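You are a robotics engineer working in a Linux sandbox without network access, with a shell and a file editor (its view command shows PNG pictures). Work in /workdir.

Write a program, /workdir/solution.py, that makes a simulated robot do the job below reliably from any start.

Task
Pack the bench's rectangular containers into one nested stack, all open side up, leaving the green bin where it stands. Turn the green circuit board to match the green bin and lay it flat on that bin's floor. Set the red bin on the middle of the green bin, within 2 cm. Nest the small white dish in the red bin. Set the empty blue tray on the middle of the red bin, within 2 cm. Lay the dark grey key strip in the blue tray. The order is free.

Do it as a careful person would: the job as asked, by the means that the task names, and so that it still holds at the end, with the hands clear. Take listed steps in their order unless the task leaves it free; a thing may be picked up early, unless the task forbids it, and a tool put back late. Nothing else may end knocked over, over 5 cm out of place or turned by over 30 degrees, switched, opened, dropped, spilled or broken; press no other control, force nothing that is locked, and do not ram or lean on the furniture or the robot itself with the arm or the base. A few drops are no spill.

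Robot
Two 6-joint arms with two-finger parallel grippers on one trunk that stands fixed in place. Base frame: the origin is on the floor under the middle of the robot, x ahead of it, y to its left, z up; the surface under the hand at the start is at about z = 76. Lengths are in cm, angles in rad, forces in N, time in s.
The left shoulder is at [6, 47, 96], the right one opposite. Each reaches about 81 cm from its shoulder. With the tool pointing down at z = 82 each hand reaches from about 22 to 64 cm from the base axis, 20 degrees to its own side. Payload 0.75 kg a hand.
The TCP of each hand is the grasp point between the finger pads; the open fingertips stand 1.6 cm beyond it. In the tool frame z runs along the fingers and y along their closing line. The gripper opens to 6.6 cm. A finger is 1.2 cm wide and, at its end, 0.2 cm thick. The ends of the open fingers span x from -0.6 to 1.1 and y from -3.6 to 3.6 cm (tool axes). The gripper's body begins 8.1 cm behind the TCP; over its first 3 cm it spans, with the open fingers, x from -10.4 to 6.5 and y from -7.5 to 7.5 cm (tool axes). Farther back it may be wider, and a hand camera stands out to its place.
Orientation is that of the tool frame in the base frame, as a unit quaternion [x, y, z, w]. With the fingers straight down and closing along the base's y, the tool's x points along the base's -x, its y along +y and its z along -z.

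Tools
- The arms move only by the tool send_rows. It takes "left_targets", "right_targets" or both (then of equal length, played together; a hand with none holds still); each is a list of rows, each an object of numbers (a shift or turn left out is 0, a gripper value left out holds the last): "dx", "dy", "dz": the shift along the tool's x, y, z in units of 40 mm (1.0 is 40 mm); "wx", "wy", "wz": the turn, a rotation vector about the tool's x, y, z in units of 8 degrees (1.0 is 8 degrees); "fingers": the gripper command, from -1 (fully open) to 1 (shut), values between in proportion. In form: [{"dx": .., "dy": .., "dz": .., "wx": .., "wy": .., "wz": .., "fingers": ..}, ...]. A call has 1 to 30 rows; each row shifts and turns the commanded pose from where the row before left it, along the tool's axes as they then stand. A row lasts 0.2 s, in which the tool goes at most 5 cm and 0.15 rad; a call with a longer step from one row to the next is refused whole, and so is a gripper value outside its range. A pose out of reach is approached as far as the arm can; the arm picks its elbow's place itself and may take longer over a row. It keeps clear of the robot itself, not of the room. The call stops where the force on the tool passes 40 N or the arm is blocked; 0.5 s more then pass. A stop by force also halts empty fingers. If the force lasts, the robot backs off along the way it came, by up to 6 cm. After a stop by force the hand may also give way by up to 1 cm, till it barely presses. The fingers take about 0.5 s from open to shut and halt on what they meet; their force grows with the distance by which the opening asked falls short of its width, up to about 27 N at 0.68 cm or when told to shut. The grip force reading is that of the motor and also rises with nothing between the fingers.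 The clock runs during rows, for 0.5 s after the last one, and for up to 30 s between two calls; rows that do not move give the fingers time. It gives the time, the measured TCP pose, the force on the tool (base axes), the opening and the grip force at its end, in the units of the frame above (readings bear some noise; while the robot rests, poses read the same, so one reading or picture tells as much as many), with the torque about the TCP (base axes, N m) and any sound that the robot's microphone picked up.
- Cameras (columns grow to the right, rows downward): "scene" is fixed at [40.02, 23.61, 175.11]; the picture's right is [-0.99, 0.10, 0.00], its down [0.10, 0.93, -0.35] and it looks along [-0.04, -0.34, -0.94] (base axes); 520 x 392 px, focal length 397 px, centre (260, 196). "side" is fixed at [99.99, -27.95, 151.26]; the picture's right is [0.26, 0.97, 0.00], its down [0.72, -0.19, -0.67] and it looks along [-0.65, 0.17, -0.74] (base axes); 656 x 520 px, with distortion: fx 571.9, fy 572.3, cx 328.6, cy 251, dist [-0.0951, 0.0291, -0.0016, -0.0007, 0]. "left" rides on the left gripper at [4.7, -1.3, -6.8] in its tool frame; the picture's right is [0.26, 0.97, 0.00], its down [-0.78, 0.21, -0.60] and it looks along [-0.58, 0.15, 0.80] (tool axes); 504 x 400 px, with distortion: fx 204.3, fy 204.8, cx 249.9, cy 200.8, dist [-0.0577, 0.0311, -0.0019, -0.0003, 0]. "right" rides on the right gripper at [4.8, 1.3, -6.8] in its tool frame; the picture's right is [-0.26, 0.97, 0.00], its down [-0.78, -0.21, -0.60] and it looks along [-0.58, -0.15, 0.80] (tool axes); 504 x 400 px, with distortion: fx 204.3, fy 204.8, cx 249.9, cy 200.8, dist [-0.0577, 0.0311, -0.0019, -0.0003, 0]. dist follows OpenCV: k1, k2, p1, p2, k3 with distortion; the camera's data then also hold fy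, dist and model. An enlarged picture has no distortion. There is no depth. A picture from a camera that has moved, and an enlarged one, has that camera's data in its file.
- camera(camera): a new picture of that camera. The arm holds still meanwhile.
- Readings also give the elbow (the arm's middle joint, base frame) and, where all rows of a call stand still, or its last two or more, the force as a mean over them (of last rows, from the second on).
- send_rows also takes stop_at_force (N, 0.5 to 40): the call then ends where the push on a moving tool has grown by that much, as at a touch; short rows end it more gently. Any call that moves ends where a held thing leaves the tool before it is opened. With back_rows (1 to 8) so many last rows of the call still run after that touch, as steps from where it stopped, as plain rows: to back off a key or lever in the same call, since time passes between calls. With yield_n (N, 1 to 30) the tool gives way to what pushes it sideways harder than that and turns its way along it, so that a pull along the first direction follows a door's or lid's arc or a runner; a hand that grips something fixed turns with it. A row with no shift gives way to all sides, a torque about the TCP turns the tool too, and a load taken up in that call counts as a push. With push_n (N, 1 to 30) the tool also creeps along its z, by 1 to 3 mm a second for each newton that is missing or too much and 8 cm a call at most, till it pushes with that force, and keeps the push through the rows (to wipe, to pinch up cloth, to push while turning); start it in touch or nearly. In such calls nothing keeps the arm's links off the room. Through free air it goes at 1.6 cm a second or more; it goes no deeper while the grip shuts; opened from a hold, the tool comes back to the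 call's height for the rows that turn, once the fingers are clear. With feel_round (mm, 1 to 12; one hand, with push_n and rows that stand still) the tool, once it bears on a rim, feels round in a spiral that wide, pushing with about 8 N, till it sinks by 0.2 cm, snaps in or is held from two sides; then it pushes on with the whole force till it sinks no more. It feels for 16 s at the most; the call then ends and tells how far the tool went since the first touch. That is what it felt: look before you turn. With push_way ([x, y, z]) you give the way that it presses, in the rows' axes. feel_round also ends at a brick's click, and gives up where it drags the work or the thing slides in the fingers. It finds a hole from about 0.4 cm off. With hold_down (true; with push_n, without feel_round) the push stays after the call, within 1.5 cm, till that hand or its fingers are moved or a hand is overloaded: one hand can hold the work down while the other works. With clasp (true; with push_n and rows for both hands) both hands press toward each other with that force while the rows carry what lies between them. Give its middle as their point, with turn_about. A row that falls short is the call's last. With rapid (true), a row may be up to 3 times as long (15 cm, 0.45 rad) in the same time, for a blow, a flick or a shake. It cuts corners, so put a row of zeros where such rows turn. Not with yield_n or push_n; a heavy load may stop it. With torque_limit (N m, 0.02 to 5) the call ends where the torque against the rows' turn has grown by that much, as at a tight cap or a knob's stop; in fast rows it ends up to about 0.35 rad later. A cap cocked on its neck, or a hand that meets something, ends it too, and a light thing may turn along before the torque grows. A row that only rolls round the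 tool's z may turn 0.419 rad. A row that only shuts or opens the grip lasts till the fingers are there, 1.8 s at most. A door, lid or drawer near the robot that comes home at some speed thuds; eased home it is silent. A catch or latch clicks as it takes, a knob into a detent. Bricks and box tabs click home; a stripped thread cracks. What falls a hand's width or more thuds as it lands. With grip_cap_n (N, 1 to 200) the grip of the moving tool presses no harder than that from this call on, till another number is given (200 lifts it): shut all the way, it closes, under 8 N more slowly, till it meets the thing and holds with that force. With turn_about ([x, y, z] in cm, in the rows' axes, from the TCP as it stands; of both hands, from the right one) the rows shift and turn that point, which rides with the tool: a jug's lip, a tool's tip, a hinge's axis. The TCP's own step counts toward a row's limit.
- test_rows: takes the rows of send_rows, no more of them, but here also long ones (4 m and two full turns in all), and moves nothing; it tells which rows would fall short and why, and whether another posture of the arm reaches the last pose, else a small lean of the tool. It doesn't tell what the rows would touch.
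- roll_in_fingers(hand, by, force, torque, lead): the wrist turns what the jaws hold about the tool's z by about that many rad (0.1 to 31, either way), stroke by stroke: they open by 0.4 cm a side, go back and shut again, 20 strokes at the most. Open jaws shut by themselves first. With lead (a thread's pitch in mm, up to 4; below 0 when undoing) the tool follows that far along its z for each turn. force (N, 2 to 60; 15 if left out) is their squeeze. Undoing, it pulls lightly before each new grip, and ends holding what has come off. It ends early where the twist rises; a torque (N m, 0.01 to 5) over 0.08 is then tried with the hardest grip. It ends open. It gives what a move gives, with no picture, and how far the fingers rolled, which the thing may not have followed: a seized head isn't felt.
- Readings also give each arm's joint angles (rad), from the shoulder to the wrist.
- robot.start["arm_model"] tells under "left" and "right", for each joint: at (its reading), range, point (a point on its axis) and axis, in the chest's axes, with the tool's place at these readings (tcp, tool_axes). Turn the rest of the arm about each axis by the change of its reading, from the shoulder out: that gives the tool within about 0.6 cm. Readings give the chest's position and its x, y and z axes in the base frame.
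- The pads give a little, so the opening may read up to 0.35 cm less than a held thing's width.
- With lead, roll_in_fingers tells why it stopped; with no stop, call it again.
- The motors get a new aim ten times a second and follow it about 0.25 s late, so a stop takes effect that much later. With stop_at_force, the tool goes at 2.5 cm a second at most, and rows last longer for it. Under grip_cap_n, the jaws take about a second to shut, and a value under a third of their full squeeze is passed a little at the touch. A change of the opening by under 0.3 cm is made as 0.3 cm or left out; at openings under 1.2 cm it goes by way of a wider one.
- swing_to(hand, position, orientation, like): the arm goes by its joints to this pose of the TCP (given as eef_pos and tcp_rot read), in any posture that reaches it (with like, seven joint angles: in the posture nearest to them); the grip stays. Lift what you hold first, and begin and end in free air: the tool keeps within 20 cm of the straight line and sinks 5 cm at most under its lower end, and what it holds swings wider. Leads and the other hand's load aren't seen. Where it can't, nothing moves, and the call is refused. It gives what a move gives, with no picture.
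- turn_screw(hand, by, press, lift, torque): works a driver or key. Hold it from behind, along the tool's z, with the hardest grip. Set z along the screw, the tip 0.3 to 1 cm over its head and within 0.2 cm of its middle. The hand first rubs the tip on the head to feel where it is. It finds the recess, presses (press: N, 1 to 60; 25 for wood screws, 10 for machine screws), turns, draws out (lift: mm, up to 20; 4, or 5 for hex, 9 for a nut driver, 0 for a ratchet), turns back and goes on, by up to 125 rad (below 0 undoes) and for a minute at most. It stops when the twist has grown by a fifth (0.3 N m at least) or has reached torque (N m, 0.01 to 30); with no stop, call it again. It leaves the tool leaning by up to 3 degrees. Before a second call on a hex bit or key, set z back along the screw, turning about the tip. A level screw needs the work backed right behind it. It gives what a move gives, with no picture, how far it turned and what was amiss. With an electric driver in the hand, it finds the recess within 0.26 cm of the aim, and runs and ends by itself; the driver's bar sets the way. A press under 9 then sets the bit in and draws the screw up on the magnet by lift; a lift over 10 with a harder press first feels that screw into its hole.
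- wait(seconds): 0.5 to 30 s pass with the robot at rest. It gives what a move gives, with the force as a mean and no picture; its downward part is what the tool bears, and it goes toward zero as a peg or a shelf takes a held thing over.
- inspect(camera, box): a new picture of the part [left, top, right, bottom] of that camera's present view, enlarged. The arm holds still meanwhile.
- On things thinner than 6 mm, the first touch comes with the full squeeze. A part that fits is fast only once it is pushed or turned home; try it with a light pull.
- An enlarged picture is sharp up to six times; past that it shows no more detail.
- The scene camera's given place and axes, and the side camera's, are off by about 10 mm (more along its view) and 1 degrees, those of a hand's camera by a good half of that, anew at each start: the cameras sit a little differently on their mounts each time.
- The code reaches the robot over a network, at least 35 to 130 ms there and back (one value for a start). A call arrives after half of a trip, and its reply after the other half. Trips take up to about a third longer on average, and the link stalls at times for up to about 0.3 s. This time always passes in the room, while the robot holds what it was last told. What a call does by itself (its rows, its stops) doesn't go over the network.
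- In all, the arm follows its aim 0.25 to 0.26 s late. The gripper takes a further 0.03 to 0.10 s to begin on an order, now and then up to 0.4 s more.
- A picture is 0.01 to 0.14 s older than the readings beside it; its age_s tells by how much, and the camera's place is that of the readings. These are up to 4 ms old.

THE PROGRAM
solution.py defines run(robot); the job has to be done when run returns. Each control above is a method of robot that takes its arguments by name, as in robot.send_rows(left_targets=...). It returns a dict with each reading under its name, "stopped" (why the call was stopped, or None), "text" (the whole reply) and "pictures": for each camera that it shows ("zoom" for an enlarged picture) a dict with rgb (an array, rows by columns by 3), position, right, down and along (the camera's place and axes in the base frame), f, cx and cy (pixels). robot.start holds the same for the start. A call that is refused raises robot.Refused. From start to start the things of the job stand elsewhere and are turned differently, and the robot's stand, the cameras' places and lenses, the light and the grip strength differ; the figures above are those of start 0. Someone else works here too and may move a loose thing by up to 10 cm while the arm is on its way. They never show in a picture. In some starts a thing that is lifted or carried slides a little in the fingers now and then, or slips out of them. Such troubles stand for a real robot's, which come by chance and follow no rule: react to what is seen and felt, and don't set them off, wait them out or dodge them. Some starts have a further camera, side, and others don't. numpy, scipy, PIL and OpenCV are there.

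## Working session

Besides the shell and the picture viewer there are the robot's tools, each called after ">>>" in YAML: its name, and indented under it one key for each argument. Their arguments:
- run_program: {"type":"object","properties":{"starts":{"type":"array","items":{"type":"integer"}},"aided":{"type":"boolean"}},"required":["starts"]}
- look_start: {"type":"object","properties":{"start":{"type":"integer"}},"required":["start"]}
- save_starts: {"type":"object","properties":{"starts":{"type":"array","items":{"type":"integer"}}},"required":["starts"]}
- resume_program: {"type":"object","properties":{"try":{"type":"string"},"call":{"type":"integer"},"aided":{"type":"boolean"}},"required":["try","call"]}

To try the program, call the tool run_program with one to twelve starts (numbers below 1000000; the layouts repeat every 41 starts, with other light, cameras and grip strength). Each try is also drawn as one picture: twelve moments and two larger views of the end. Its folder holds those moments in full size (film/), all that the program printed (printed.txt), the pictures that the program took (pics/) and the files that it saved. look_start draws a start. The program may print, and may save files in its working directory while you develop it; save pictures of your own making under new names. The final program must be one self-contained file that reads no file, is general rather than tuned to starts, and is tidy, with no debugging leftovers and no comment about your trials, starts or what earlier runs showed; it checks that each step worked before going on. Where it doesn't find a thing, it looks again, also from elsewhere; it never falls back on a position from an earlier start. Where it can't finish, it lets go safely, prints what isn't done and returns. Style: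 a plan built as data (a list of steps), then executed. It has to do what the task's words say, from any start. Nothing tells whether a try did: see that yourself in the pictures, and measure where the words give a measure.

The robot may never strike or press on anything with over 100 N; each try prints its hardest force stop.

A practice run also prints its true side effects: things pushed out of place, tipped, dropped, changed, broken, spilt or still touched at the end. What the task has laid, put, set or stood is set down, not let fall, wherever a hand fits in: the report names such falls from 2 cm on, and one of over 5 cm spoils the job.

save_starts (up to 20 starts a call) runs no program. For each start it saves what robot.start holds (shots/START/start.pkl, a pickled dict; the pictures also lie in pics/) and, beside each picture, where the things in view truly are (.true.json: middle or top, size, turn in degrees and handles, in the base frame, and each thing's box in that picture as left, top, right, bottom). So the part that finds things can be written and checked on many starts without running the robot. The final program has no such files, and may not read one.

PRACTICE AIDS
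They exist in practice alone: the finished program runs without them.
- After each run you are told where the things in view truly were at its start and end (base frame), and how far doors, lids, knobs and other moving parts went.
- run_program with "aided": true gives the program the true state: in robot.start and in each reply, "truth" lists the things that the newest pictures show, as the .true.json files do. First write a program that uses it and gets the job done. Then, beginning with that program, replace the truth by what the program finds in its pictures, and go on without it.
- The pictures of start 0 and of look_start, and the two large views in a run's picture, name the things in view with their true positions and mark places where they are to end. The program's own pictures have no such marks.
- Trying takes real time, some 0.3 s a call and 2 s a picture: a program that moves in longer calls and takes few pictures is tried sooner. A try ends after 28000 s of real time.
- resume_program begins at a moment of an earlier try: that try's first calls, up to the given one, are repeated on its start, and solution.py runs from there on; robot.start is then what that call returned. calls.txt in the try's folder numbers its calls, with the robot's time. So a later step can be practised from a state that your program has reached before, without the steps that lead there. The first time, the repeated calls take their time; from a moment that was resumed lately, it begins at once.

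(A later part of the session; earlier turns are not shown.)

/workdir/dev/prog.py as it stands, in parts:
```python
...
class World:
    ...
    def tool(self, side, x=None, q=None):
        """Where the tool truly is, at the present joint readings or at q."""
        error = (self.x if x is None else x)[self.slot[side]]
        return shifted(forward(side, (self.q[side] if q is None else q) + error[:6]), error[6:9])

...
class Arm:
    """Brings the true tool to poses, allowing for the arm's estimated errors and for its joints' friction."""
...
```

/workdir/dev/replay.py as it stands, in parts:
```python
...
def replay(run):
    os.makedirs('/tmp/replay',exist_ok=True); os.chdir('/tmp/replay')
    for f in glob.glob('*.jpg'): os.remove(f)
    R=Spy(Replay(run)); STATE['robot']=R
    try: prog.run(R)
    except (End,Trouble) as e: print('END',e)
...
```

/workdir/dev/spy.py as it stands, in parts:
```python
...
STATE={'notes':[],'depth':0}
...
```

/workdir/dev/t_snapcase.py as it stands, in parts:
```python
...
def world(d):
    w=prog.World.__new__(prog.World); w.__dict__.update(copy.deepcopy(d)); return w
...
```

```bash
cd /workdir/dev && cat parts/70_job.py; cat spy.py sol_dev.py replay.py t_snapcase.py
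```

```text
# ---------------------------------------------------------------- the plan


class Step:
    """Brings thing into onto, or onto its rim.

    twists (degrees) and shifts (cm along and across) are the turns and offsets from its middle that may be aimed at,
    the first the best; off (cm) and askew (degrees) are how far the result may be out.
    """

    def __init__(self, thing, where, onto, twists, shifts=((0,), (0,)), off=1.4, askew=90):
        self.thing, self.where, self.onto, self.off, self.askew = thing, where, onto, off, askew
        self.height = SHAPES[onto].floor if where == "in" else SHAPES[onto].size[2]
        choices = grid(*shifts, twists, [0, 180])
        self.places = np.array([flat([x, y, self.height], (twist + half) * DEG) for x, y, twist, half in choices])
        self.dislike = 0.2 * np.hypot(choices[:, 0], choices[:, 1]) + 0.03 * np.abs(np.abs(choices[:, 2]) - abs(twists[0]))
        if where == "in":
            room = distance_to(SHAPES[onto], np.eye(4), carried(self.places, SHAPES[thing].outline[0])).min(1)
            self.dislike += np.where(room > 0.5, 5 * ramp(room, 1.4, 0) ** 2, np.inf)

    def __str__(self):
        return f"the {self.thing} {self.where} the {self.onto}"


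# The bins are of one size and the tray is barely smaller, so each rests on the rim below it, turned a little so
# that its corners bear on that rim.
PLAN = [
    Step("circuit board", "in", "green bin", (0, -3, 3), ((0, -0.4, 0.4, -0.7, 0.7), (0, -1, 1, -1.6, 1.6)), off=3, askew=10),
    Step("red bin", "on", "green bin", (9, -9)),
    Step("white dish", "in", "red bin", (0, -15, 15, 90), ((0, -1.5, 1.5, -3, 3), (0, -0.6, 0.6, -1.2, 1.2)), off=6),
    Step("blue tray", "on", "red bin", (17, -17)),
    Step("key strip", "in", "blue tray", (0, -12, 12, -24, 24), ((0,), (0, -1.2, 1.2, -2.4, 2.4)), off=4.5),
]

# ---------------------------------------------------------------- carrying it out

PARK = {"left": pointing([30, 40, 104], -0.35, 0), "right": pointing([28, -58, 106], -0.35, 0)}
LOOKOUTS = grid([38, 54], [-40, -20, 0, 20], [BENCH])
EMPTY = 0.08  # shut fingers that read less than this hold nothing
MOST_MOVES = 20


class Job:
    def __init__(self, robot):
        self.robot, self.world = robot, World(robot.start)
        self.planner = Planner(self.world)
        self.arms = {side: Arm(robot, self.world, side) for side in SHOULDER}
        self.overview, self.calibrated, self.vain_sweeps = None, set(), Counter()

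    # -- looking

    def picture(self, camera):
        return self.world.open_view(camera, self.robot.camera(camera=camera)["pictures"][camera])

    def close_up(self, point, radius):
        """An enlarged scene picture that shows radius around point."""
        view = self.overview
        half = np.minimum(view.f[0] * radius / view.depth(point) / view.size.min(), 0.5) * view.size
        middle = np.clip(view.pixels(point), half, view.size - half)
        box = np.r_[middle - half, middle + half].round().astype(int).tolist()
        return self.world.open_view("scene", self.robot.inspect(camera="scene", box=box)["pictures"]["zoom"])

    def hover(self, side, point, spin=0.0):
        """Brings a hand's camera over a point of the bench, the other hand being out of the way."""
        self.park(OTHER[side])
        self.arms[side].run(self.planner.travel(side, self.planner.vantage(side, point, 24, spin)), FULL_OPENING)

    def find(self, name):
        """Searches the scene picture and checks its best finds in enlarged ones, then searches where the thing was lost."""
        world, size = self.world, SHAPES[name].size[0]
        leads = []
        for find in world.seek(self.overview, name, world.resting_places(name, *WORK_AREA)):
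            if all(np.linalg.norm((find.point - lead)[:2]) > 3 for lead, _ in leads):
                leads.append((find.point, 3))
        for point, span in leads[:3] + [(world.pose(name)[:3, 3], 10)]:
            view = self.close_up(point, size / 2 + span + 2)
            if world.locate(view, name, world.resting_places(name, point, (span, span))):
                return True
        return world.locate(view, name, world.leaning_places(name))

    def sweep(self, name):
        """Searches the bench with the hands' cameras, beginning where the thing was lost."""
        world, first = self.world, self.world.pose(name)[:3, 3]
        for point in [first] + sorted(LOOKOUTS, key=lambda point: np.linalg.norm(point - first)):
            side = "left" if point[1] > -5 else "right"
            self.calibrate(side)
            self.hover(side, point, 0.8 * self.vain_sweeps[name])
            view = self.picture(side)
            world.take_in([view])
            if (world.locate(view, name, world.resting_places(name, point, (15, 15)))
                    or point is first and world.locate(view, name, world.leaning_places(name))):
                return
        self.vain_sweeps[name] += 1

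    def survey(self):
        """With both hands out of the way, checks where everything is, and searches for what is not there."""
        world = self.world
        for side in SHOULDER:
            self.park(side)
        self.overview = self.picture("scene")
        seen = world.take_in([self.overview])
        for name in sorted((name for name in seen if not seen[name]), key=lambda name: -SHAPES[name].size[0]):
            if name in world.known and not world.is_covered(name):
                near = self.close_up(world.pose(name)[:3, 3], SHAPES[name].size[0] / 2 + 5)
                if not world.take_in([near], [name]).get(name):
                    world.forget(name)
        for name in [name for name in SHAPES if name not in world.known and not self.find(name)]:
            if name not in world.known and self.vain_sweeps[name] < 2:
                self.sweep(name)
        self.overview.pose = world.camera(self.overview)
        self.planner.ground = Ground(world, self.overview)

    def calibrate(self, side):
        """Before an arm is first used, its camera takes pictures from over the two nearest large things."""
        if side not in self.calibrated:
            points, pictures = [self.world.pose(name)[:3, 3] for name in self.world.known if SHAPES[name].size[0] > 14], []
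            for point, spin in zip(sorted(points, key=lambda point: np.linalg.norm(point - SHOULDER[side])), (0.0, 0.7)):
                self.hover(side, point, spin)
                pictures.append(self.robot.camera(camera=side)["pictures"][side])
            self.world.calibrate(side, pictures)
            self.calibrated.add(side)

    def look(self, side, name, expected):
        """Looks with the hand's camera at a thing that is about to be picked; it has to be where it is expected."""
        if not self.world.take_in([self.picture(side)], [name]).get(name):
            self.world.forget(name)
            raise Trouble(f"the {name} is not seen where it was")
        if not agree(self.world.pose(name), expected, 1.8, 12):
            raise Trouble(f"the {name} lies elsewhere than planned for")

    def check_load(self, side, name, onto=None):
        """Looks with two cameras at a held thing, which may have slid, and at what it is to go on, which may have
        been moved. False if the held thing should show and does not."""
        views = [self.picture(side), self.close_up(self.world.pose(name)[:3, 3], 16 if onto else 12)]
        support = self.world.take_in(views, [onto]).get(name)
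        print("   held", offset(self.world.within(name, side), inverse(self.grip.tool)), self.world.opening[side], support)
        return support != 0

    # -- handling

    def park(self, side):
        if np.linalg.norm(self.arms[side].miss(PARK[side])) > 6:
            self.arms[side].run(self.planner.travel(side, PARK[side]), FULL_OPENING)

    def pick(self, side, name, grip):
        world, arm, source = self.world, self.arms[side], self.world.pose(name)
        clear = SHAPES[name].size[2] + 1.0 - apply(grip.tool, PAD)[2]
        self.grip = grip

        def over(height):
            return world.pose(name) @ flat(height * UP) @ grip.tool

        self.park(OTHER[side])
        arm.run(self.planner.travel(side, self.planner.clear_above(side, over(clear), 5)), FULL_OPENING)
        self.look(side, name, source)
        arm.fingers(grip.opening)
        arm.line(over(clear))
        self.look(side, name, source)
        arm.settle(over(clear))
        arm.line(over(0), 0.7, free=False)
        print("   at", arm.miss(over(0)))
        if arm.miss(over(0))[2] < -0.25:
            arm.line(over(max(arm.miss(over(0))[2], -0.4)), free=False)
        width = arm.fingers(0)
        print("   gripped", width, arm.miss(over(0)))
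        if width < EMPTY or abs(width - grip.width) > 0.45:
            raise Trouble(f"the fingers did not close on the {name}")
        world.put(name, world.pose(name), spread(0.1, 0.1, 1, 1), side)
        if not self.check_load(side, name):
            world.forget(name)
            raise Trouble(f"the {name} is not seen in the fingers")

    def place(self, side, name, opening, places, dislike, onto=None):
        """Sets a held thing down at the best of the places, which are poses in the frame of onto or else of the base."""
        world, arm = self.world, self.arms[side]

        def targets():
            return world.pose(onto) @ places if onto else places

        def over(height):
            return shifted(targets()[index] @ world.within(side, name), height * UP)

        def unchanged():
            self.check_load(side, name, onto)
            return agree(over(0), planned, 1.0, 7)

        for _ in range(4):
            index, path = self.planner.onward(side, name, opening, targets(), dislike)
            planned = over(0)
            arm.run(path)
            if unchanged():
                arm.settle(over(world.pose(name)[2, 3] - targets()[index][2, 3]), 0.25)
                arm.line(over(1.2), 1.0)
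                if unchanged():
                    break
        else:
            raise Trouble(f"the {name} does not stay put in the fingers")
        arm.settle(over(1.2), 0.22)
        if not arm.touch_down(over(0), (0.2, 0.45, 0.7, 1.0, 1.4)):
            raise Trouble(f"nothing bears the {name} where it was to be set down")
        held = world.pose(name)
        world.put(name, flat([*held[:2, 3], targets()[index][2, 3]], yaw_of(held)), spread(0.4, 0.3, 2, 4))
        self.let_go(side, opening)
        world.take_in([self.picture(side)])

    def let_go(self, side, opening):
        """Opens the fingers and draws the hand up, clear of what it held."""
        world, arm = self.world, self.arms[side]
        arm.fingers(max(opening, world.opening[side]))
        arm.line(self.planner.clear_above(side, world.tool(side), 8), 1.2)
        arm.fingers(FULL_OPENING)

    def back_off(self, side, name, opening, source):
        """Ends with the hand empty and clear. What it still holds is set down first; what it has lost is forgotten."""
        world, arm = self.world, self.arms[side]

        def holds():
            return world.bearer[name] == side and world.opening[side] > EMPTY

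        try:
            if holds():
                return self.place(side, name, opening, *self.planner.refuges(name, source))
        except Trouble as trouble:
            print(f"While setting the {name} aside: {trouble}.")
        try:
            if holds():
                arm.touch_down(world.tool(side), np.arange(0.5, world.pose(name)[2, 3] - BENCH + 2, 0.5))
        finally:
            if world.bearer[name] == side:
                world.forget(name)
            self.let_go(side, opening)

    # -- the steps

    def knows(self, step):
        return {step.thing, step.onto} <= set(self.world.known)

    def is_done(self, step):
        at = self.world.within(step.thing, step.onto)
        heights = apply(at, footprint(SHAPES[step.thing], 0))[:, 2] - step.height
        return (self.knows(step) and np.hypot(*at[:2, 3]) < step.off and np.abs(heights).max() < 0.9
                and abs(wrap(yaw_of(at), np.pi)) <= step.askew * DEG)

    def next_move(self, plan):
        """The first open step and its move, unless a later step has to be seen to before it."""
        planner = self.planner
        steps = [step for step in plan if not self.is_done(step) and not self.world.is_covered(step.thing)]
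        if not steps:
            return None, Move()
        move = planner.choose(steps[0], [planner], DETOUR) if self.knows(steps[0]) else Move()
        for i, step in enumerate(steps):
            if i and self.knows(step):
                early = self.early_move(step, steps[:i], blocked=move.cost > AWKWARD)
                if early.grip:
                    return step, early
        return steps[0], move

    def early_move(self, step, before, blocked):
        """Before the stack grows, a thing that it would be in the way of is set aside. A small thing goes into its
        container at once if it could not be laid in at that height, or if the first step is blocked and needs room."""
        planner = self.planner
        move = planner.choose(step, planner.futures(before), MAKING_ROOM) if before[0].where == "on" else Move(0)
        if step.where == "in" and (blocked or move.cost > AWKWARD):
            return planner.choose(step, [planner], DETOUR)
        return Move() if move.spot is None else move

    def carry_out(self, step, move):
        side, grip, source = move.side, move.grip, self.world.pose(step.thing)
        print("plan", step, round(move.cost, 1), side, move.spot is not None and move.spot[:3, 3], grip.kind, grip.tool[:3, 2])
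        destination = (step.places, step.dislike, step.onto) if move.spot is None else (move.spot[None], np.zeros(1))
        try:
            self.pick(side, step.thing, grip)
            self.place(side, step.thing, grip.release, *destination)
        except Trouble as trouble:
            print(f"While putting {step}: {trouble}.")
            self.planner.failures[side, step.thing, grip.kind] += 1
            self.world.loosen(side, np.diag(0.25 * ARM_ERRORS) ** 2)
            self.back_off(side, step.thing, grip.release, source)

    def advance(self, plan):
        """Looks at the bench and makes the next move; False if there is none to make."""
        self.survey()
        step, move = self.next_move(plan)
        while move.grip and move.side not in self.calibrated:
            self.calibrate(move.side)
            step, move = self.next_move(plan)
        if move.grip:
            self.carry_out(step, move)
        return move.grip is not None

    def do(self, plan):
        idle = 0
        for _ in range(MOST_MOVES):
            try:
                idle = 0 if self.advance(plan) else idle + 1
            except Trouble as trouble:
                print(f"Between two steps: {trouble}.")
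            if idle > 1 or (idle and all(self.is_done(step) for step in plan)):
                return
        self.survey()


def run(robot):
    job = Job(robot)
    try:
        job.do(PLAN)
    except Trouble as trouble:
        print(f"Giving up: {trouble}.")
    for step in PLAN:
        print("Done:" if job.is_done(step) else "NOT done:", step)
"""Development wrapper: logs what the program sees and does."""
from dbg import *
import prog, os, time, copy
def tilt_of(M): return np.arccos(np.clip(M[2,2],-1,1))
def short(n): return n.split()[0][:5]
STATE={'notes':[],'depth':0}
class Spy:
    def __init__(s,robot): s._r=robot; s.start=robot.start; s.Refused=robot.Refused; s.n=0; s.log=[('start',{},robot.start)]; s.truth=true_poses(robot.start.get('truth',[])); s.snaps=[]; STATE['robot']=s
    def __getattr__(s,k):
        f=getattr(s._r,k)
        def call(**kw):
            r=f(**kw); s.n+=1; s.log.append((k,kw,r)); s.last=r
            if r.get('stopped'): print(f'[{s.n}] STOP',r['stopped'])
            if r.get('truth'): s.truth.update(true_poses(r['truth']))
            return r
        return call
def note(t): STATE['notes'].append(t)
def ms(M): return '/'.join(f"v{m.visible:.1f}s{m.support:.2f}"+(f"m{m.surprise:.0f}" if m.surprise>6 else '') for m in M)
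def flush(w,views):
    n=STATE['robot'].n
    print(f'[{n}] {"+".join(v.camera[0] for v in views)}:',' | '.join(STATE['notes'])); STATE['notes']=[]
    for view in views:
        view.pose=w.camera(view); im=canvas(view)
        for name in w.known: draw(im,view,SHAPES[name],w.pose(name))
        cv2.imwrite(f'v{n:03d}_{view.camera}.jpg',im)
def install():
    W=prog.World; O={k:getattr(W,k) for k in 'take_in confirm follow follow_held locate best_elsewhere see_fingers calibrate seek'.split()}
    def nested(f,*a,**k):
        STATE['depth']+=1
        try: return f(*a,**k)
        finally: STATE['depth']-=1
    def checker(k):
        def f(w,views,name,*a,**kw):
            if STATE['depth']!=1: return O[k](w,views,name,*a,**kw)
            old=w.pose(name); M=nested(O[k],w,views,name,*a,**kw); d=offset(w.pose(name),old); dd=np.linalg.norm(d[:3]); da=np.linalg.norm(d[3:])/DEG
            if M: note(f"{short(name)} {ms(M)}"+(f" d{dd:.1f},{da:.0f}" if dd>.3 or da>4 else '')+(' MOVED' if k=='follow' and dd>1 else ' SLID' if k=='follow_held' and (dd>.8 or da>7) else ''))
            return M
        return f
    def best_elsewhere(w,views,name,regions):
        t=time.process_time(); e,trial,M=O['best_elsewhere'](w,views,name,regions); P=trial.pose(name)
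        note(f"<{short(name)} {len(regions)}r {time.process_time()-t:.0f}s E{e:.2f} {ms(M)} @{P[0,3]:.1f},{P[1,3]:.1f},{P[2,3]:.1f} t{tilt_of(P)/DEG:.0f}>"); return e,trial,M
    def seek(w,view,name,regions):
        F=O['seek'](w,view,name,regions)
        if STATE['depth']==0: print(f'[{STATE["robot"].n}] seek',short(name),', '.join(f'M{f.merit:.2f}@{f.point}' for f in F[:3]))
        return F
    def locate(w,view,name,regions):
        STATE['depth']+=2; r=O['locate'](w,view,name,regions); STATE['depth']-=2; note('found' if r else 'not found'); flush(w,[view]); return r
    def see_fingers(w,view):
        r=O['see_fingers'](w,view)
        if not r and STATE['depth']==1: note('NOFINGERS')
        return r
    def take_in(w,views,watch=()):
        if STATE['depth']: return O['take_in'](w,views,watch)
        STATE['robot'].snaps.append((STATE['robot'].n,[v.camera for v in views],dict(copy.deepcopy(w).__dict__),list(watch)))
        r=nested(O['take_in'],w,views,watch); flush(w,views); return r
    def calibrate(w,side,pictures):
        t=time.process_time(); STATE['depth']+=2; O['calibrate'](w,side,pictures); STATE['depth']-=2
        c=copy.deepcopy(w)
        for p in pictures: c.take_in([c.open_view(side,p)])
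        print('calibrated',side,'%.0fs'%(time.process_time()-t),w.x[w.slot[side]][:6]/DEG,w.x[w.slot[side]][6:9])
    W.confirm,W.follow,W.follow_held=map(checker,('confirm','follow','follow_held'))
    W.take_in,W.best_elsewhere,W.locate,W.see_fingers,W.calibrate,W.seek=take_in,best_elsewhere,locate,see_fingers,calibrate,seek
def save(spy):
    pickle.dump(spy.log,open('log.pkl','wb')); pickle.dump(spy.snaps,open('snaps.pkl','wb'))
import sys; sys.path.insert(0,'/workdir/dev')
from spy import *
import traceback
install()
def run(robot):
    robot=Spy(robot); out=sys.stdout; sys.stdout=open('debug.txt','w',buffering=1)
    try: prog.run(robot)
    except Exception: traceback.print_exc(file=sys.stdout)
    finally:
        sys.stdout=out; save(robot)
        L=open('debug.txt').read().splitlines()
        print('; '.join(l[:110] for l in L if l.startswith(('While','NOT','Trace','Note')) or 'STOP' in l)[:700] or 'clean')
from spy import *
import glob
class End(BaseException): pass
class Replay:
    class Refused(Exception): pass
    def __init__(s,run):
        s.dir=sorted(glob.glob(f'/workdir/runs/{run}*'))[0]; s.L=pickle.load(open(s.dir+'/log.pkl','rb')); s.start=s.L[0][2]; s.i=0
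    def __getattr__(s,k):
        def call(**kw):
            s.i+=1
            if s.i>=len(s.L): raise End('log over')
            if s.L[s.i][0]!=k: raise End(f'diverged at {s.i}: {k} vs {s.L[s.i][0]}')
            return s.L[s.i][2]
        return call
def replay(run):
    os.makedirs('/tmp/replay',exist_ok=True); os.chdir('/tmp/replay')
    for f in glob.glob('*.jpg'): os.remove(f)
    R=Spy(Replay(run)); STATE['robot']=R
    try: prog.run(R)
    except (End,Trouble) as e: print('END',e)
if __name__=='__main__':
    install(); replay(sys.argv[1])
"""Re-runs take_in on stored states: python t_snapcase.py RUN call [call...] (call = the last picture's number)."""
from spy import *
import glob
def load(run):
    d=sorted(glob.glob(f'/workdir/runs/{run}'))[0]; L=pickle.load(open(d+'/log.pkl','rb'))
    if os.path.exists(d+'/snaps.pkl'): return L,pickle.load(open(d+'/snaps.pkl','rb'))
    S=pickle.load(open(f'/tmp/snaps/{run}.pkl','rb')); out=[]
    for i,c,w,watch in S:
        if out and out[-1][0]==i-1 and L[i][0]=='inspect' and out[-1][1][0]!='scene': out[-1]=(i,out[-1][1]+[c],out[-1][2],watch[1:])
        else: out.append((i,[c],w,watch))
    return L,out
def world(d):
    w=prog.World.__new__(prog.World); w.__dict__.update(copy.deepcopy(d)); return w
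def views(L,w,i,cams):
    V=[]
    for j,c in zip(range(i-len(cams)+1,i+1),cams):
        P=L[j][2]['pictures']; V.append(w.open_view(c,P.get('zoom') or P[c]))
    return V
class Stub: n=0; snaps=[]
if __name__=='__main__':
    os.makedirs('/tmp/replay',exist_ok=True); os.chdir('/tmp/replay'); install(); STATE['robot']=Stub
    L,S=load(sys.argv[1]); calls=list(map(int,sys.argv[2:]))
    for i,cams,d,watch in S:
        if i in calls or not calls and watch is not None and (len(cams)>1 or watch):
            w=world(d); Stub.n=i; t=time.process_time(); w.take_in(views(L,w,i,cams),watch)
            for n in w.known:
                if w.bearer[n] in SHOULDER:
                    T=[t for e in L[:i+1] for t in (e[2].get('truth') or []) if NAMES.get(t['name'])==n and 'centre' in t][-1]
                    c=apply(w.pose(n),np.array([0,0,SHAPES[n].size[2]/2])); print('     held',short(n),'est-true',c-T['centre'],'tilt %.0f/%d'%(tilt_of(w.pose(n))/DEG,T['tilt']),'%.1fs'%(time.process_time()-t))
```

```bash
cd /workdir && cut -c1-260 runs/015_start37/debug.txt | sed -n '48,140p'
```

```text
[61] s: green v0.5s0.36 | blue v0.4s0.75 | key v1.0s0.52
[61] seek circu M0.90@[35.54  4.29 75.5 ], M0.66@[35.27  4.65 75.51], M0.50@[ 58.22 -30.49  75.48]
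[62] s: <circu 1r 0s E0.49 v1.0s0.79 @35.6,4.2,75.3 t0> | found
plan the circuit board in the green bin 1.7 right False (0, 0) [ 0.    0.14 -0.99]
[65] r: circu v1.0s0.73 | blue v0.4s0.66
[68] r: circu v0.8s0.79 | blue v0.1s0.49
   at [-0.01 -0.02 -0.15]
   gripped 0.6 [-0.08 -0.01 -0.15]
[72] r+s: circu v0.7s0.85/v0.2s0.79
   held [ 0.08 -0.03  0.14  0.   -0.   -0.01] 0.6 0.8480382912531982
[75] r+s: circu v0.7s0.76/v0.6s0.70 | <green 4r 3s E0.08 v0.5s0.45/v0.7s0.31 @47.4,-27.8,76.1 t1> | green v0.5s0.47/v0.7s0.31 | blue v0.7s0.70 | white v0.7s0.82 | red v0.2s0.43 | key v1.0s0.35
   held [ 0.08 -0.01  0.15 -0.    0.   -0.  ] 0.6 0.7628154124741789
[78] r+s: circu v0.7s0.85/v0.6s0.79 | blue v0.8s0.72 | <green 4r 2s E-0.01 v0.3s0.44/v0.6s0.27 @47.7,-27.7,75.9 t1> | green v0.3s0.41/v0.6s0.28 | white v0.5s0.81 | key v1.0s0.36 | red v0.1s0.52
   held [ 0.06 -0.02  0.16 -0.    0.   -0.  ] 0.6 0.8516364912358491
   down 0.2 [ 0.03  0.08 -0.26]
[85] r: green v0.6s0.54 | circu v1.0s0.71 | blue v0.3s0.60
[87] s: green v1.0s0.59 | red v1.0s0.62 | blue v1.0s0.61 | white v1.0s0.39 | circu v1.0s0.34 | key v1.0s0.17
[88] s: green v0.5s0.36 | circu v0.8s0.80 | blue v0.4s0.75 | key v1.0s0.52
plan the key strip in the blue tray 5.6 right [ 30.  -10.5  76. ] (0, 0) [ 0.14  0.   -0.99]
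[90] r: circu v0.9s0.62 | green v0.4s0.55 | blue v0.3s0.71 | key v0.9s0.70
[93] r: circu v0.3s0.66 | green v0.2s0.54 | key v0.9s0.76
   at [ 0.23  0.09 -0.03]
   gripped 1.49 [ 0.17 -0.01 -0.04]
[98] r+s: key v0.5s0.77 | blue v0.4s0.78 | circu v0.7s0.82 | green v0.2s0.45
   held [-0.02 -0.05  0.    0.01  0.01 -0.  ] 1.49 0.7731806288347615
[101] r+s: key v0.5s0.67 | blue v0.2s0.54/v0.4s0.67
   held [-0.03 -0.04 -0.01  0.01  0.01 -0.  ] 1.49 0.6713665324809149
[104] r+s: key v0.5s0.71 | blue v0.1s0.41/v0.4s0.69
   held [-0.03 -0.04 -0.02  0.01  0.01 -0.  ] 1.49 0.7116333970007079
   down 0.2 [-0.14 -0.31 -0.48]
[110] r: blue v0.7s0.63 | key v0.9s0.64
[112] s: green v1.0s0.56 | red v1.0s0.62 | blue v1.0s0.61 | white v1.0s0.39 | circu v1.0s0.32 | key v1.0s0.05
[113] s: blue v0.3s0.70 | key v1.0s0.54
plan the red bin on the green bin 0.1 right False (0, 0) [ 0.  0. -1.]
[115] r: red v0.6s0.76 | green v0.3s0.55
[118] r: <red 3r 1s E0.03 v0.4s0.83 @50.1,-44.3,76.1 t0> | red v0.4s0.66
   at [-0.21  0.01 -0.15]
   gripped 0.22 [-0.19 -0.02 -0.02]
[123] r+s: red v0.8s0.66 | green v0.3s0.84 | white v0.4s0.83
   held [ 0.24  0.01  0.    0.    0.01 -0.  ] 0.22 0.664740595321609
[126] r+s: red v0.8s0.70 | <green 3r 2s E-0.05 v0.2s0.00 @48.7,-30.5,76.0 t0> | green v0.6s0.11 | blue v0.6s0.68 | white v0.6s0.82 | circu v0.2s0.41
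   held [ 0.29  0.04  0.07  0.    0.01 -0.  ] 0.22 0.6962894531984201
[129] r+s: red v0.8s0.73 | blue v0.7s0.68 | <green 3r 2s E-0.05 v0.2s0.00 @48.4,-29.9,76.0 t0> | green v0.5s0.07 | white v0.6s0.83
   held [0.3  0.04 0.12 0.   0.01 0.  ] 0.22 0.7344831701235085
   down 0.2 [-0.03 -0.02 -0.37]
[135] r: red v0.5s0.72 | blue v0.2s0.86
[137] s: red v1.0s0.58 | blue v1.0s0.61 | white v1.0s0.40 | green v0.5s0.12 | key v1.0s0.04
[138] s: blue v0.3s0.71 | key v1.0s0.54
plan the white dish in the red bin 0.9 right False (9, 1) [-0. -0. -1.]
[140] r: white v0.9s0.82
[143] r: white v0.7s0.82
   at [ 0.01 -0.12 -0.02]
   gripped 0.19 [ 0.03 -0.14  0.05]
[148] r+s: white v0.5s0.85/v0.4s0.87 | red v0.2s0.61 | green v0.1s0.27
   held [-0.12  0.04 -0.01  0.    0.01 -0.  ] 0.19 0.8698037081910048
[149] STOP stopped in row 23 (right hand): the held thing left the tool; the commanded pose is now the measured one
While putting the white dish in the red bin: the right arm did not finish its move: stopped in row 23 (right hand): the held thing left the tool.
[154] s: red v1.0s0.55 | blue v1.0s0.61 | green v0.5s0.12 | key v1.0s0.04
[155] s: blue v0.3s0.70 | key v1.0s0.53
[155] seek white M0.61@[53.28 -6.7  76.  ], M0.56@[46.4  -6.57 76.  ], M0.54@[48.45 -6.6  76.  ]
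[156] s: <white 3r 0s E-0.18 v1.0s0.14 @53.9,-6.1,76.0 t0> | not found
[157] s: <white 3r 0s E-0.21 v1.0s0.06 @41.9,-9.1,76.5 t0> | not found
[158] s: <white 3r 0s E0.00  @44.3,-32.3,76.0 t0> | not found
[159] s: <white 5r 1s E-0.04 v1.0s0.30 @42.6,-30.7,88.1 t0> | not found
[159] s: <white 7r 1s E-0.32 v1.0s0.10 @48.2,-36.9,82.1 t24> | not found
[161] r: red v1.0s0.54 | blue v0.7s0.52
[161] r: <white 5r 1s E-0.09 v0.7s0.19 @54.9,-37.7,76.0 t0> | not found
[161] r: <white 7r 1s E-0.22 v0.8s0.18 @51.1,-36.2,82.5 t24> | not found
[163] r: blue v0.7s0.54 | red v0.5s0.77
[163] r: <white 5r 1s E0.14 v0.9s0.46 @69.1,-28.7,76.0 t0> | found
plan the white dish in the red bin 6.3 right False (6, 1) [-0.   -0.41 -0.91]
[165] r: <white 5r 1s E0.03  @57.4,-32.1,82.5 t0> | white v0.8s0.31m16 d0.6,1
[168] r: <white 5r 1s E0.03  @41.5,-19.9,76.5 t0> | white v1.0s0.10
While putting the white dish in the red bin: the white dish is not seen where it was.
[173] s: red v1.0s0.56 | blue v1.0s0.61 | green v0.5s0.12 | key v1.0s0.04
[174] s: blue v0.3s0.70 | key v1.0s0.55
[174] seek white M0.62@[53.26 -6.7  76.  ], M0.58@[46.45 -6.56 76.  ], M0.56@[46.29 -6.59 76.  ]
[175] s: <white 3r 0s E-0.18 v1.0s0.10 @55.1,-9.6,76.5 t0> | not found
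[176] s: <white 3r 0s E-0.20 v1.0s0.07 @41.9,-9.1,76.5 t0> | not found
[177] s: <white 1r 0s E-0.26 v1.0s0.04 @30.8,-20.9,76.0 t0> | not found
[178] s: <white 3r 0s E0.25 v1.0s0.55 @68.3,-28.9,76.0 t0> | found
plan the white dish in the red bin 4.2 right False (8, 1) [-0.   -0.28 -0.96]
[180] r: <white 5r 1s E0.16 v1.0s0.47 @69.2,-28.7,75.9 t0> | white v0.9s0.42m10
[183] r: <white 5r 1s E0.21 v0.7s0.60 @68.7,-27.8,75.8 t1> | white v0.7s0.60 d1.2,1 MOVED
[187] STOP stopped in row 3 (right hand): the force on the tool passed its limit at 48 N (the readings are from after the stop); the commanded pose is now the measured one
While putting the white dish in the red bin: the right arm did not finish its move: stopped in row 3 (right hand): the force on the tool passed its limit at 48 N (the readings are from after the stop).
[192] s: red v1.0s0.56 | blue v1.0s0.61 | white v1.0s0.08 | green v0.5s0.12 | key v1.0s0.03
[193] s: blue v0.3s0.73 | key v1.0s0.53
[194] s: <white 5r 1s E0.27 v1.0s0.57 @68.2,-28.9,76.0 t0> | white v1.0s0.57 d1.2,1 MOVED | red v0.3s0.73
plan the white dish in the red bin 4.6 right False (6, 1) [-0.   -0.41 -0.91]
[196] r: <white 5r 1s E0.18 v1.0s0.49 @68.6,-30.2,75.8 t0> | white v1.0s0.49m8
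[198] STOP stopped in row 6 (right hand): the force on the tool passed its limit at 40 N (the readings are from after the stop); the commanded pose is now the measured one
While putting the white dish in the red bin: the right arm did not finish its move: stopped in row 6 (right hand): the force on the tool passed its limit at 40 N (the readings are from after the stop).
```

View /workdir/runs/015_start37/film.png

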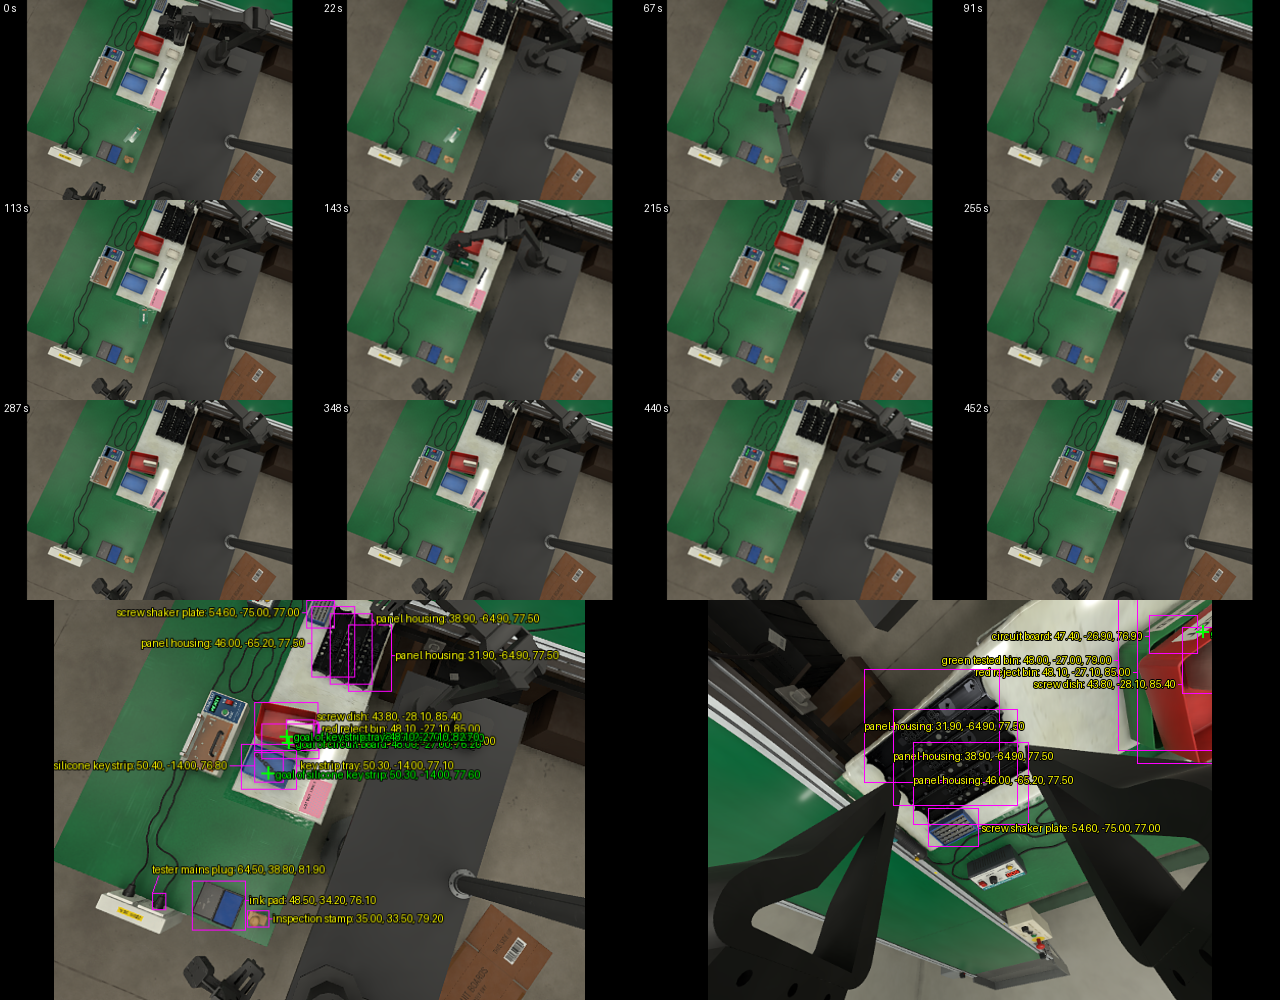

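```bash
cd /workdir/dev && cp -r parts parts_v4 && cp prog.py prog_v4.py && cat > t_miss.py <<'E'
from replay import *
import io, contextlib
out=[]
L0=prog.Arm.learn
def learn(s):
    a=s.world.tool(s.side,q=s.wanted); b=s.world.tool(s.side)
    out.append((STATE['robot'].n,s.side,np.round(a[:3,3]-b[:3,3],2),round(float(b[2,3]),1)))
    L0(s)
prog.Arm.learn=learn
with contextlib.redirect_stdout(io.StringIO()): replay(sys.argv[1])
d=np.array([np.linalg.norm(o[2]) for o in out])
print(sys.argv[1],len(d),'pct50/90/max',np.percentile(d,[50,90,100]).round(2))
for o in out:
    if np.linalg.norm(o[2])>0.6: print('   ',o)
E
export OMP_NUM_THREADS=1 OPENBLAS_NUM_THREADS=1
(for r in 37 30 32 ; do python t_miss.py 015_start$r; done > /tmp/m1.txt 2>&1 &) ; for r in 40 31 33; do python t_miss.py 015_start$r; done > /tmp/m2.txt 2>&1; sleep 20; cat /tmp/m1.txt /tmp/m2.txt
```

```text
Traceback (most recent call last):
  File "/workdir/dev/t_miss.py", line 10, in <module>
    with contextlib.redirect_stdout(io.StringIO()): replay(sys.argv[1])
                                                    ~~~~~~^^^^^^^^^^^^^
  File "/workdir/dev/replay.py", line 17, in replay
    for f in glob.glob('*.jpg'): os.remove(f)
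                                 ~~~~~~~~~^^^
FileNotFoundError: [Errno 2] No such file or directory: 'v119_scene.jpg'
015_start30 56 pct50/90/max [0.22 0.37 0.62]
    (10, 'left', array([0.52, 0.33, 0.01]), 100.9)
015_start32 51 pct50/90/max [0.23 0.42 0.71]
    (10, 'left', array([ 0.5 ,  0.23, -0.45]), 102.0)
015_start40 67 pct50/90/max [0.22 0.43 0.55]
015_start31 58 pct50/90/max [0.21 0.45 0.57]
015_start33 60 pct50/90/max [0.29 0.53 1.23]
    (14, 'left', array([-0.32, -0.11, -0.5 ]), 84.4)
    (24, 'left', array([ 0.45, -0.38,  1.08]), 81.9)
    (37, 'left', array([-0.09,  0.48, -0.7 ]), 106.3)
    (70, 'left', array([-0.69, -0.63,  0.14]), 85.6)
    (80, 'left', array([ 0.01, -0.51,  0.68]), 80.2)
    (93, 'left', array([ 0.29,  0.93, -0.37]), 106.0)
```

```bash
cd /workdir/dev && export OMP_NUM_THREADS=1 OPENBLAS_NUM_THREADS=1; cut -c1-220 ../runs/015_start33/debug.txt | sed -n '8,45p'; python t_miss.py 015_start37
```

```text
[6] seek white M0.96@[ 38.66 -32.76  75.98], M0.66@[ 37.73 -24.95  76.01], M0.58@[ 61.6  -56.34  76.08]
[7] s: <white 1r 0s E0.58 v1.0s0.88 @38.6,-33.3,76.0 t0> | found
[7] seek key M0.96@[ 39.14 -18.01  76.  ], M0.51@[ 42.03 -14.42  76.  ], M0.50@[ 40.76 -16.02  75.99]
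[8] s: <key 1r 0s E0.50 v1.0s0.80 @39.1,-18.0,76.0 t0> | found
[8] seek circu M1.04@[59.2  21.38 75.45], M0.69@[59.49 21.74 75.46], M0.52@[ 66.23 -17.62  75.48]
[9] s: <circu 1r 0s E0.53 v1.0s0.84 @59.3,21.4,75.4 t0> | found
[13] l: blue v0.6s0.61 | circu v1.0s0.61
[13] l: green v1.0s0.57 | blue v1.0s0.70 | red v0.8s0.58 | white v0.4s0.51
calibrated left 7s [-2.38 -0.07  0.24  7.09  0.05  0.65] [-1.24  0.25 -0.03]
plan the circuit board in the green bin 9.7 left [39.  0. 76.] (0, 0) [ 0.    0.41 -0.91]
[15] l: circu v1.0s0.76 | blue v0.3s0.68
[18] l: circu v0.7s0.76
   at [ 0.06 -0.09 -0.14]
   gripped 0.59 [ 0.06 -0.07 -0.11]
[23] l+s: circu v0.6s0.77/v0.2s0.87 | blue v0.1s0.68
   held [-0.09  0.01  0.16 -0.01 -0.01  0.  ] 0.59 0.8727495663784596
[26] l+s: circu v0.7s0.72/v0.3s0.60 d0.3,4 | blue v0.6s0.74 | key v0.6s0.38/v0.4s0.76
   held [ 0.08  0.01  0.3   0.01  0.07 -0.  ] 0.59 0.7216110124185551
[30] l+s: circu v0.7s0.75/v0.5s0.68 | blue v0.5s0.73 | key v0.4s0.49/v0.4s0.77
   held [ 0.1   0.01  0.28  0.    0.06 -0.  ] 0.59 0.7488601472441335
   down 0.2 [-0.24 -0.05 -0.32]
[36] l: blue v0.8s0.52 | green v0.6s0.61 | circu v1.0s0.75 | key v0.8s0.58
[38] s: green v1.0s0.70 | red v1.0s0.56 | blue v1.0s0.73 | white v1.0s0.57 | circu v1.0s0.36 | key v1.0s0.67
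[42] r: red v0.9s0.63 | green v0.6s0.60 | blue v0.3s0.45
[42] r: blue v1.0s0.74 | green v0.7s0.69 | circu v1.0s0.61 | red v0.5s0.67 | key v1.0s0.69 | white v0.1s0.72
calibrated right 6s [ 1.19  0.1  -0.14 -2.43  0.48  3.41] [-0.81  0.59  0.12]
plan the circuit board in the green bin 2.0 right False (0, 1) [-0.   -0.14 -0.99]
[45] r: circu v1.0s0.72 | blue v0.2s0.55
[48] r: circu v0.9s0.73
   at [-0.08 -0.03 -0.07]
   gripped 0.59 [-0.08 -0.03 -0.07]
[52] r+s: circu v0.8s0.77/v0.2s0.69 | blue v0.4s0.75
   held [-0.07  0.02  0.11 -0.   -0.    0.  ] 0.59 0.7670935871829048
[55] r+s: circu v0.8s0.75 | green v0.5s0.64m9/v0.3s0.32 | blue v0.5s0.64 | red v0.2s0.77 | key v0.3s0.77/v1.0s0.67
   held [-0.06  0.03  0.08 -0.01 -0.   -0.  ] 0.59 0.7528858456156943
[58] r+s: circu v0.8s0.79 | blue v0.6s0.69 | <green 4r 2s E-0.03  @49.2,-37.9,82.1 t1> | green v0.4s0.40 | red v0.2s0.65 | key v0.2s0.82/v1.0s0.70
   held [-0.07  0.03  0.09 -0.01 -0.01 -0.  ] 0.59 0.7865263362289147
   down 0.2 [ 0.17 -0.07 -0.16]
015_start37 70 pct50/90/max [0.35 1.52 5.57]
    (57, 'right', array([ 0.38,  0.03, -0.75]), 95.4)
    (59, 'right', array([-0.18,  0.5 ,  0.58]), 107.0)
    (64, 'right', array([ 1.07, -1.19, -1.43]), 85.5)
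    (73, 'right', array([0.29, 0.  , 0.57]), 86.8)
    (89, 'right', array([ 0.14, -0.63, -0.9 ]), 85.4)
    (114, 'right', array([-0.16, -0.89, -0.56]), 90.2)
    (136, 'right', array([0.21, 0.59, 0.37]), 107.2)
    (139, 'right', array([-0.14, -1.  , -0.51]), 85.9)
    (151, 'right', array([-0.1 ,  0.61,  0.03]), 101.3)
    (160, 'right', array([ 0.39, -0.46, -0.41]), 117.1)
    (167, 'right', array([-0.65,  0.13, -1.8 ]), 82.4)
    (170, 'right', array([ 0.49, -0.15,  2.04]), 88.4)
    (179, 'right', array([ 0.21, -1.18, -0.43]), 85.8)
    (182, 'right', array([-0.44, -0.23, -1.33]), 81.9)
    (184, 'right', array([-0.55,  0.9 , -1.2 ]), 82.0)
    (185, 'right', array([-0.58,  0.84, -1.12]), 81.9)
    (186, 'right', array([-0.59,  0.87, -1.09]), 81.9)
    (189, 'right', array([ 1.67, -2.43,  4.73]), 85.4)
    (191, 'right', array([-0.13, -0.11,  0.79]), 106.8)
    (205, 'right', array([ 0.22, -0.93, -0.02]), 85.2)
    (208, 'right', array([-0.68, -0.59, -2.34]), 82.5)
    (211, 'right', array([0.46, 0.52, 2.37]), 88.1)
```

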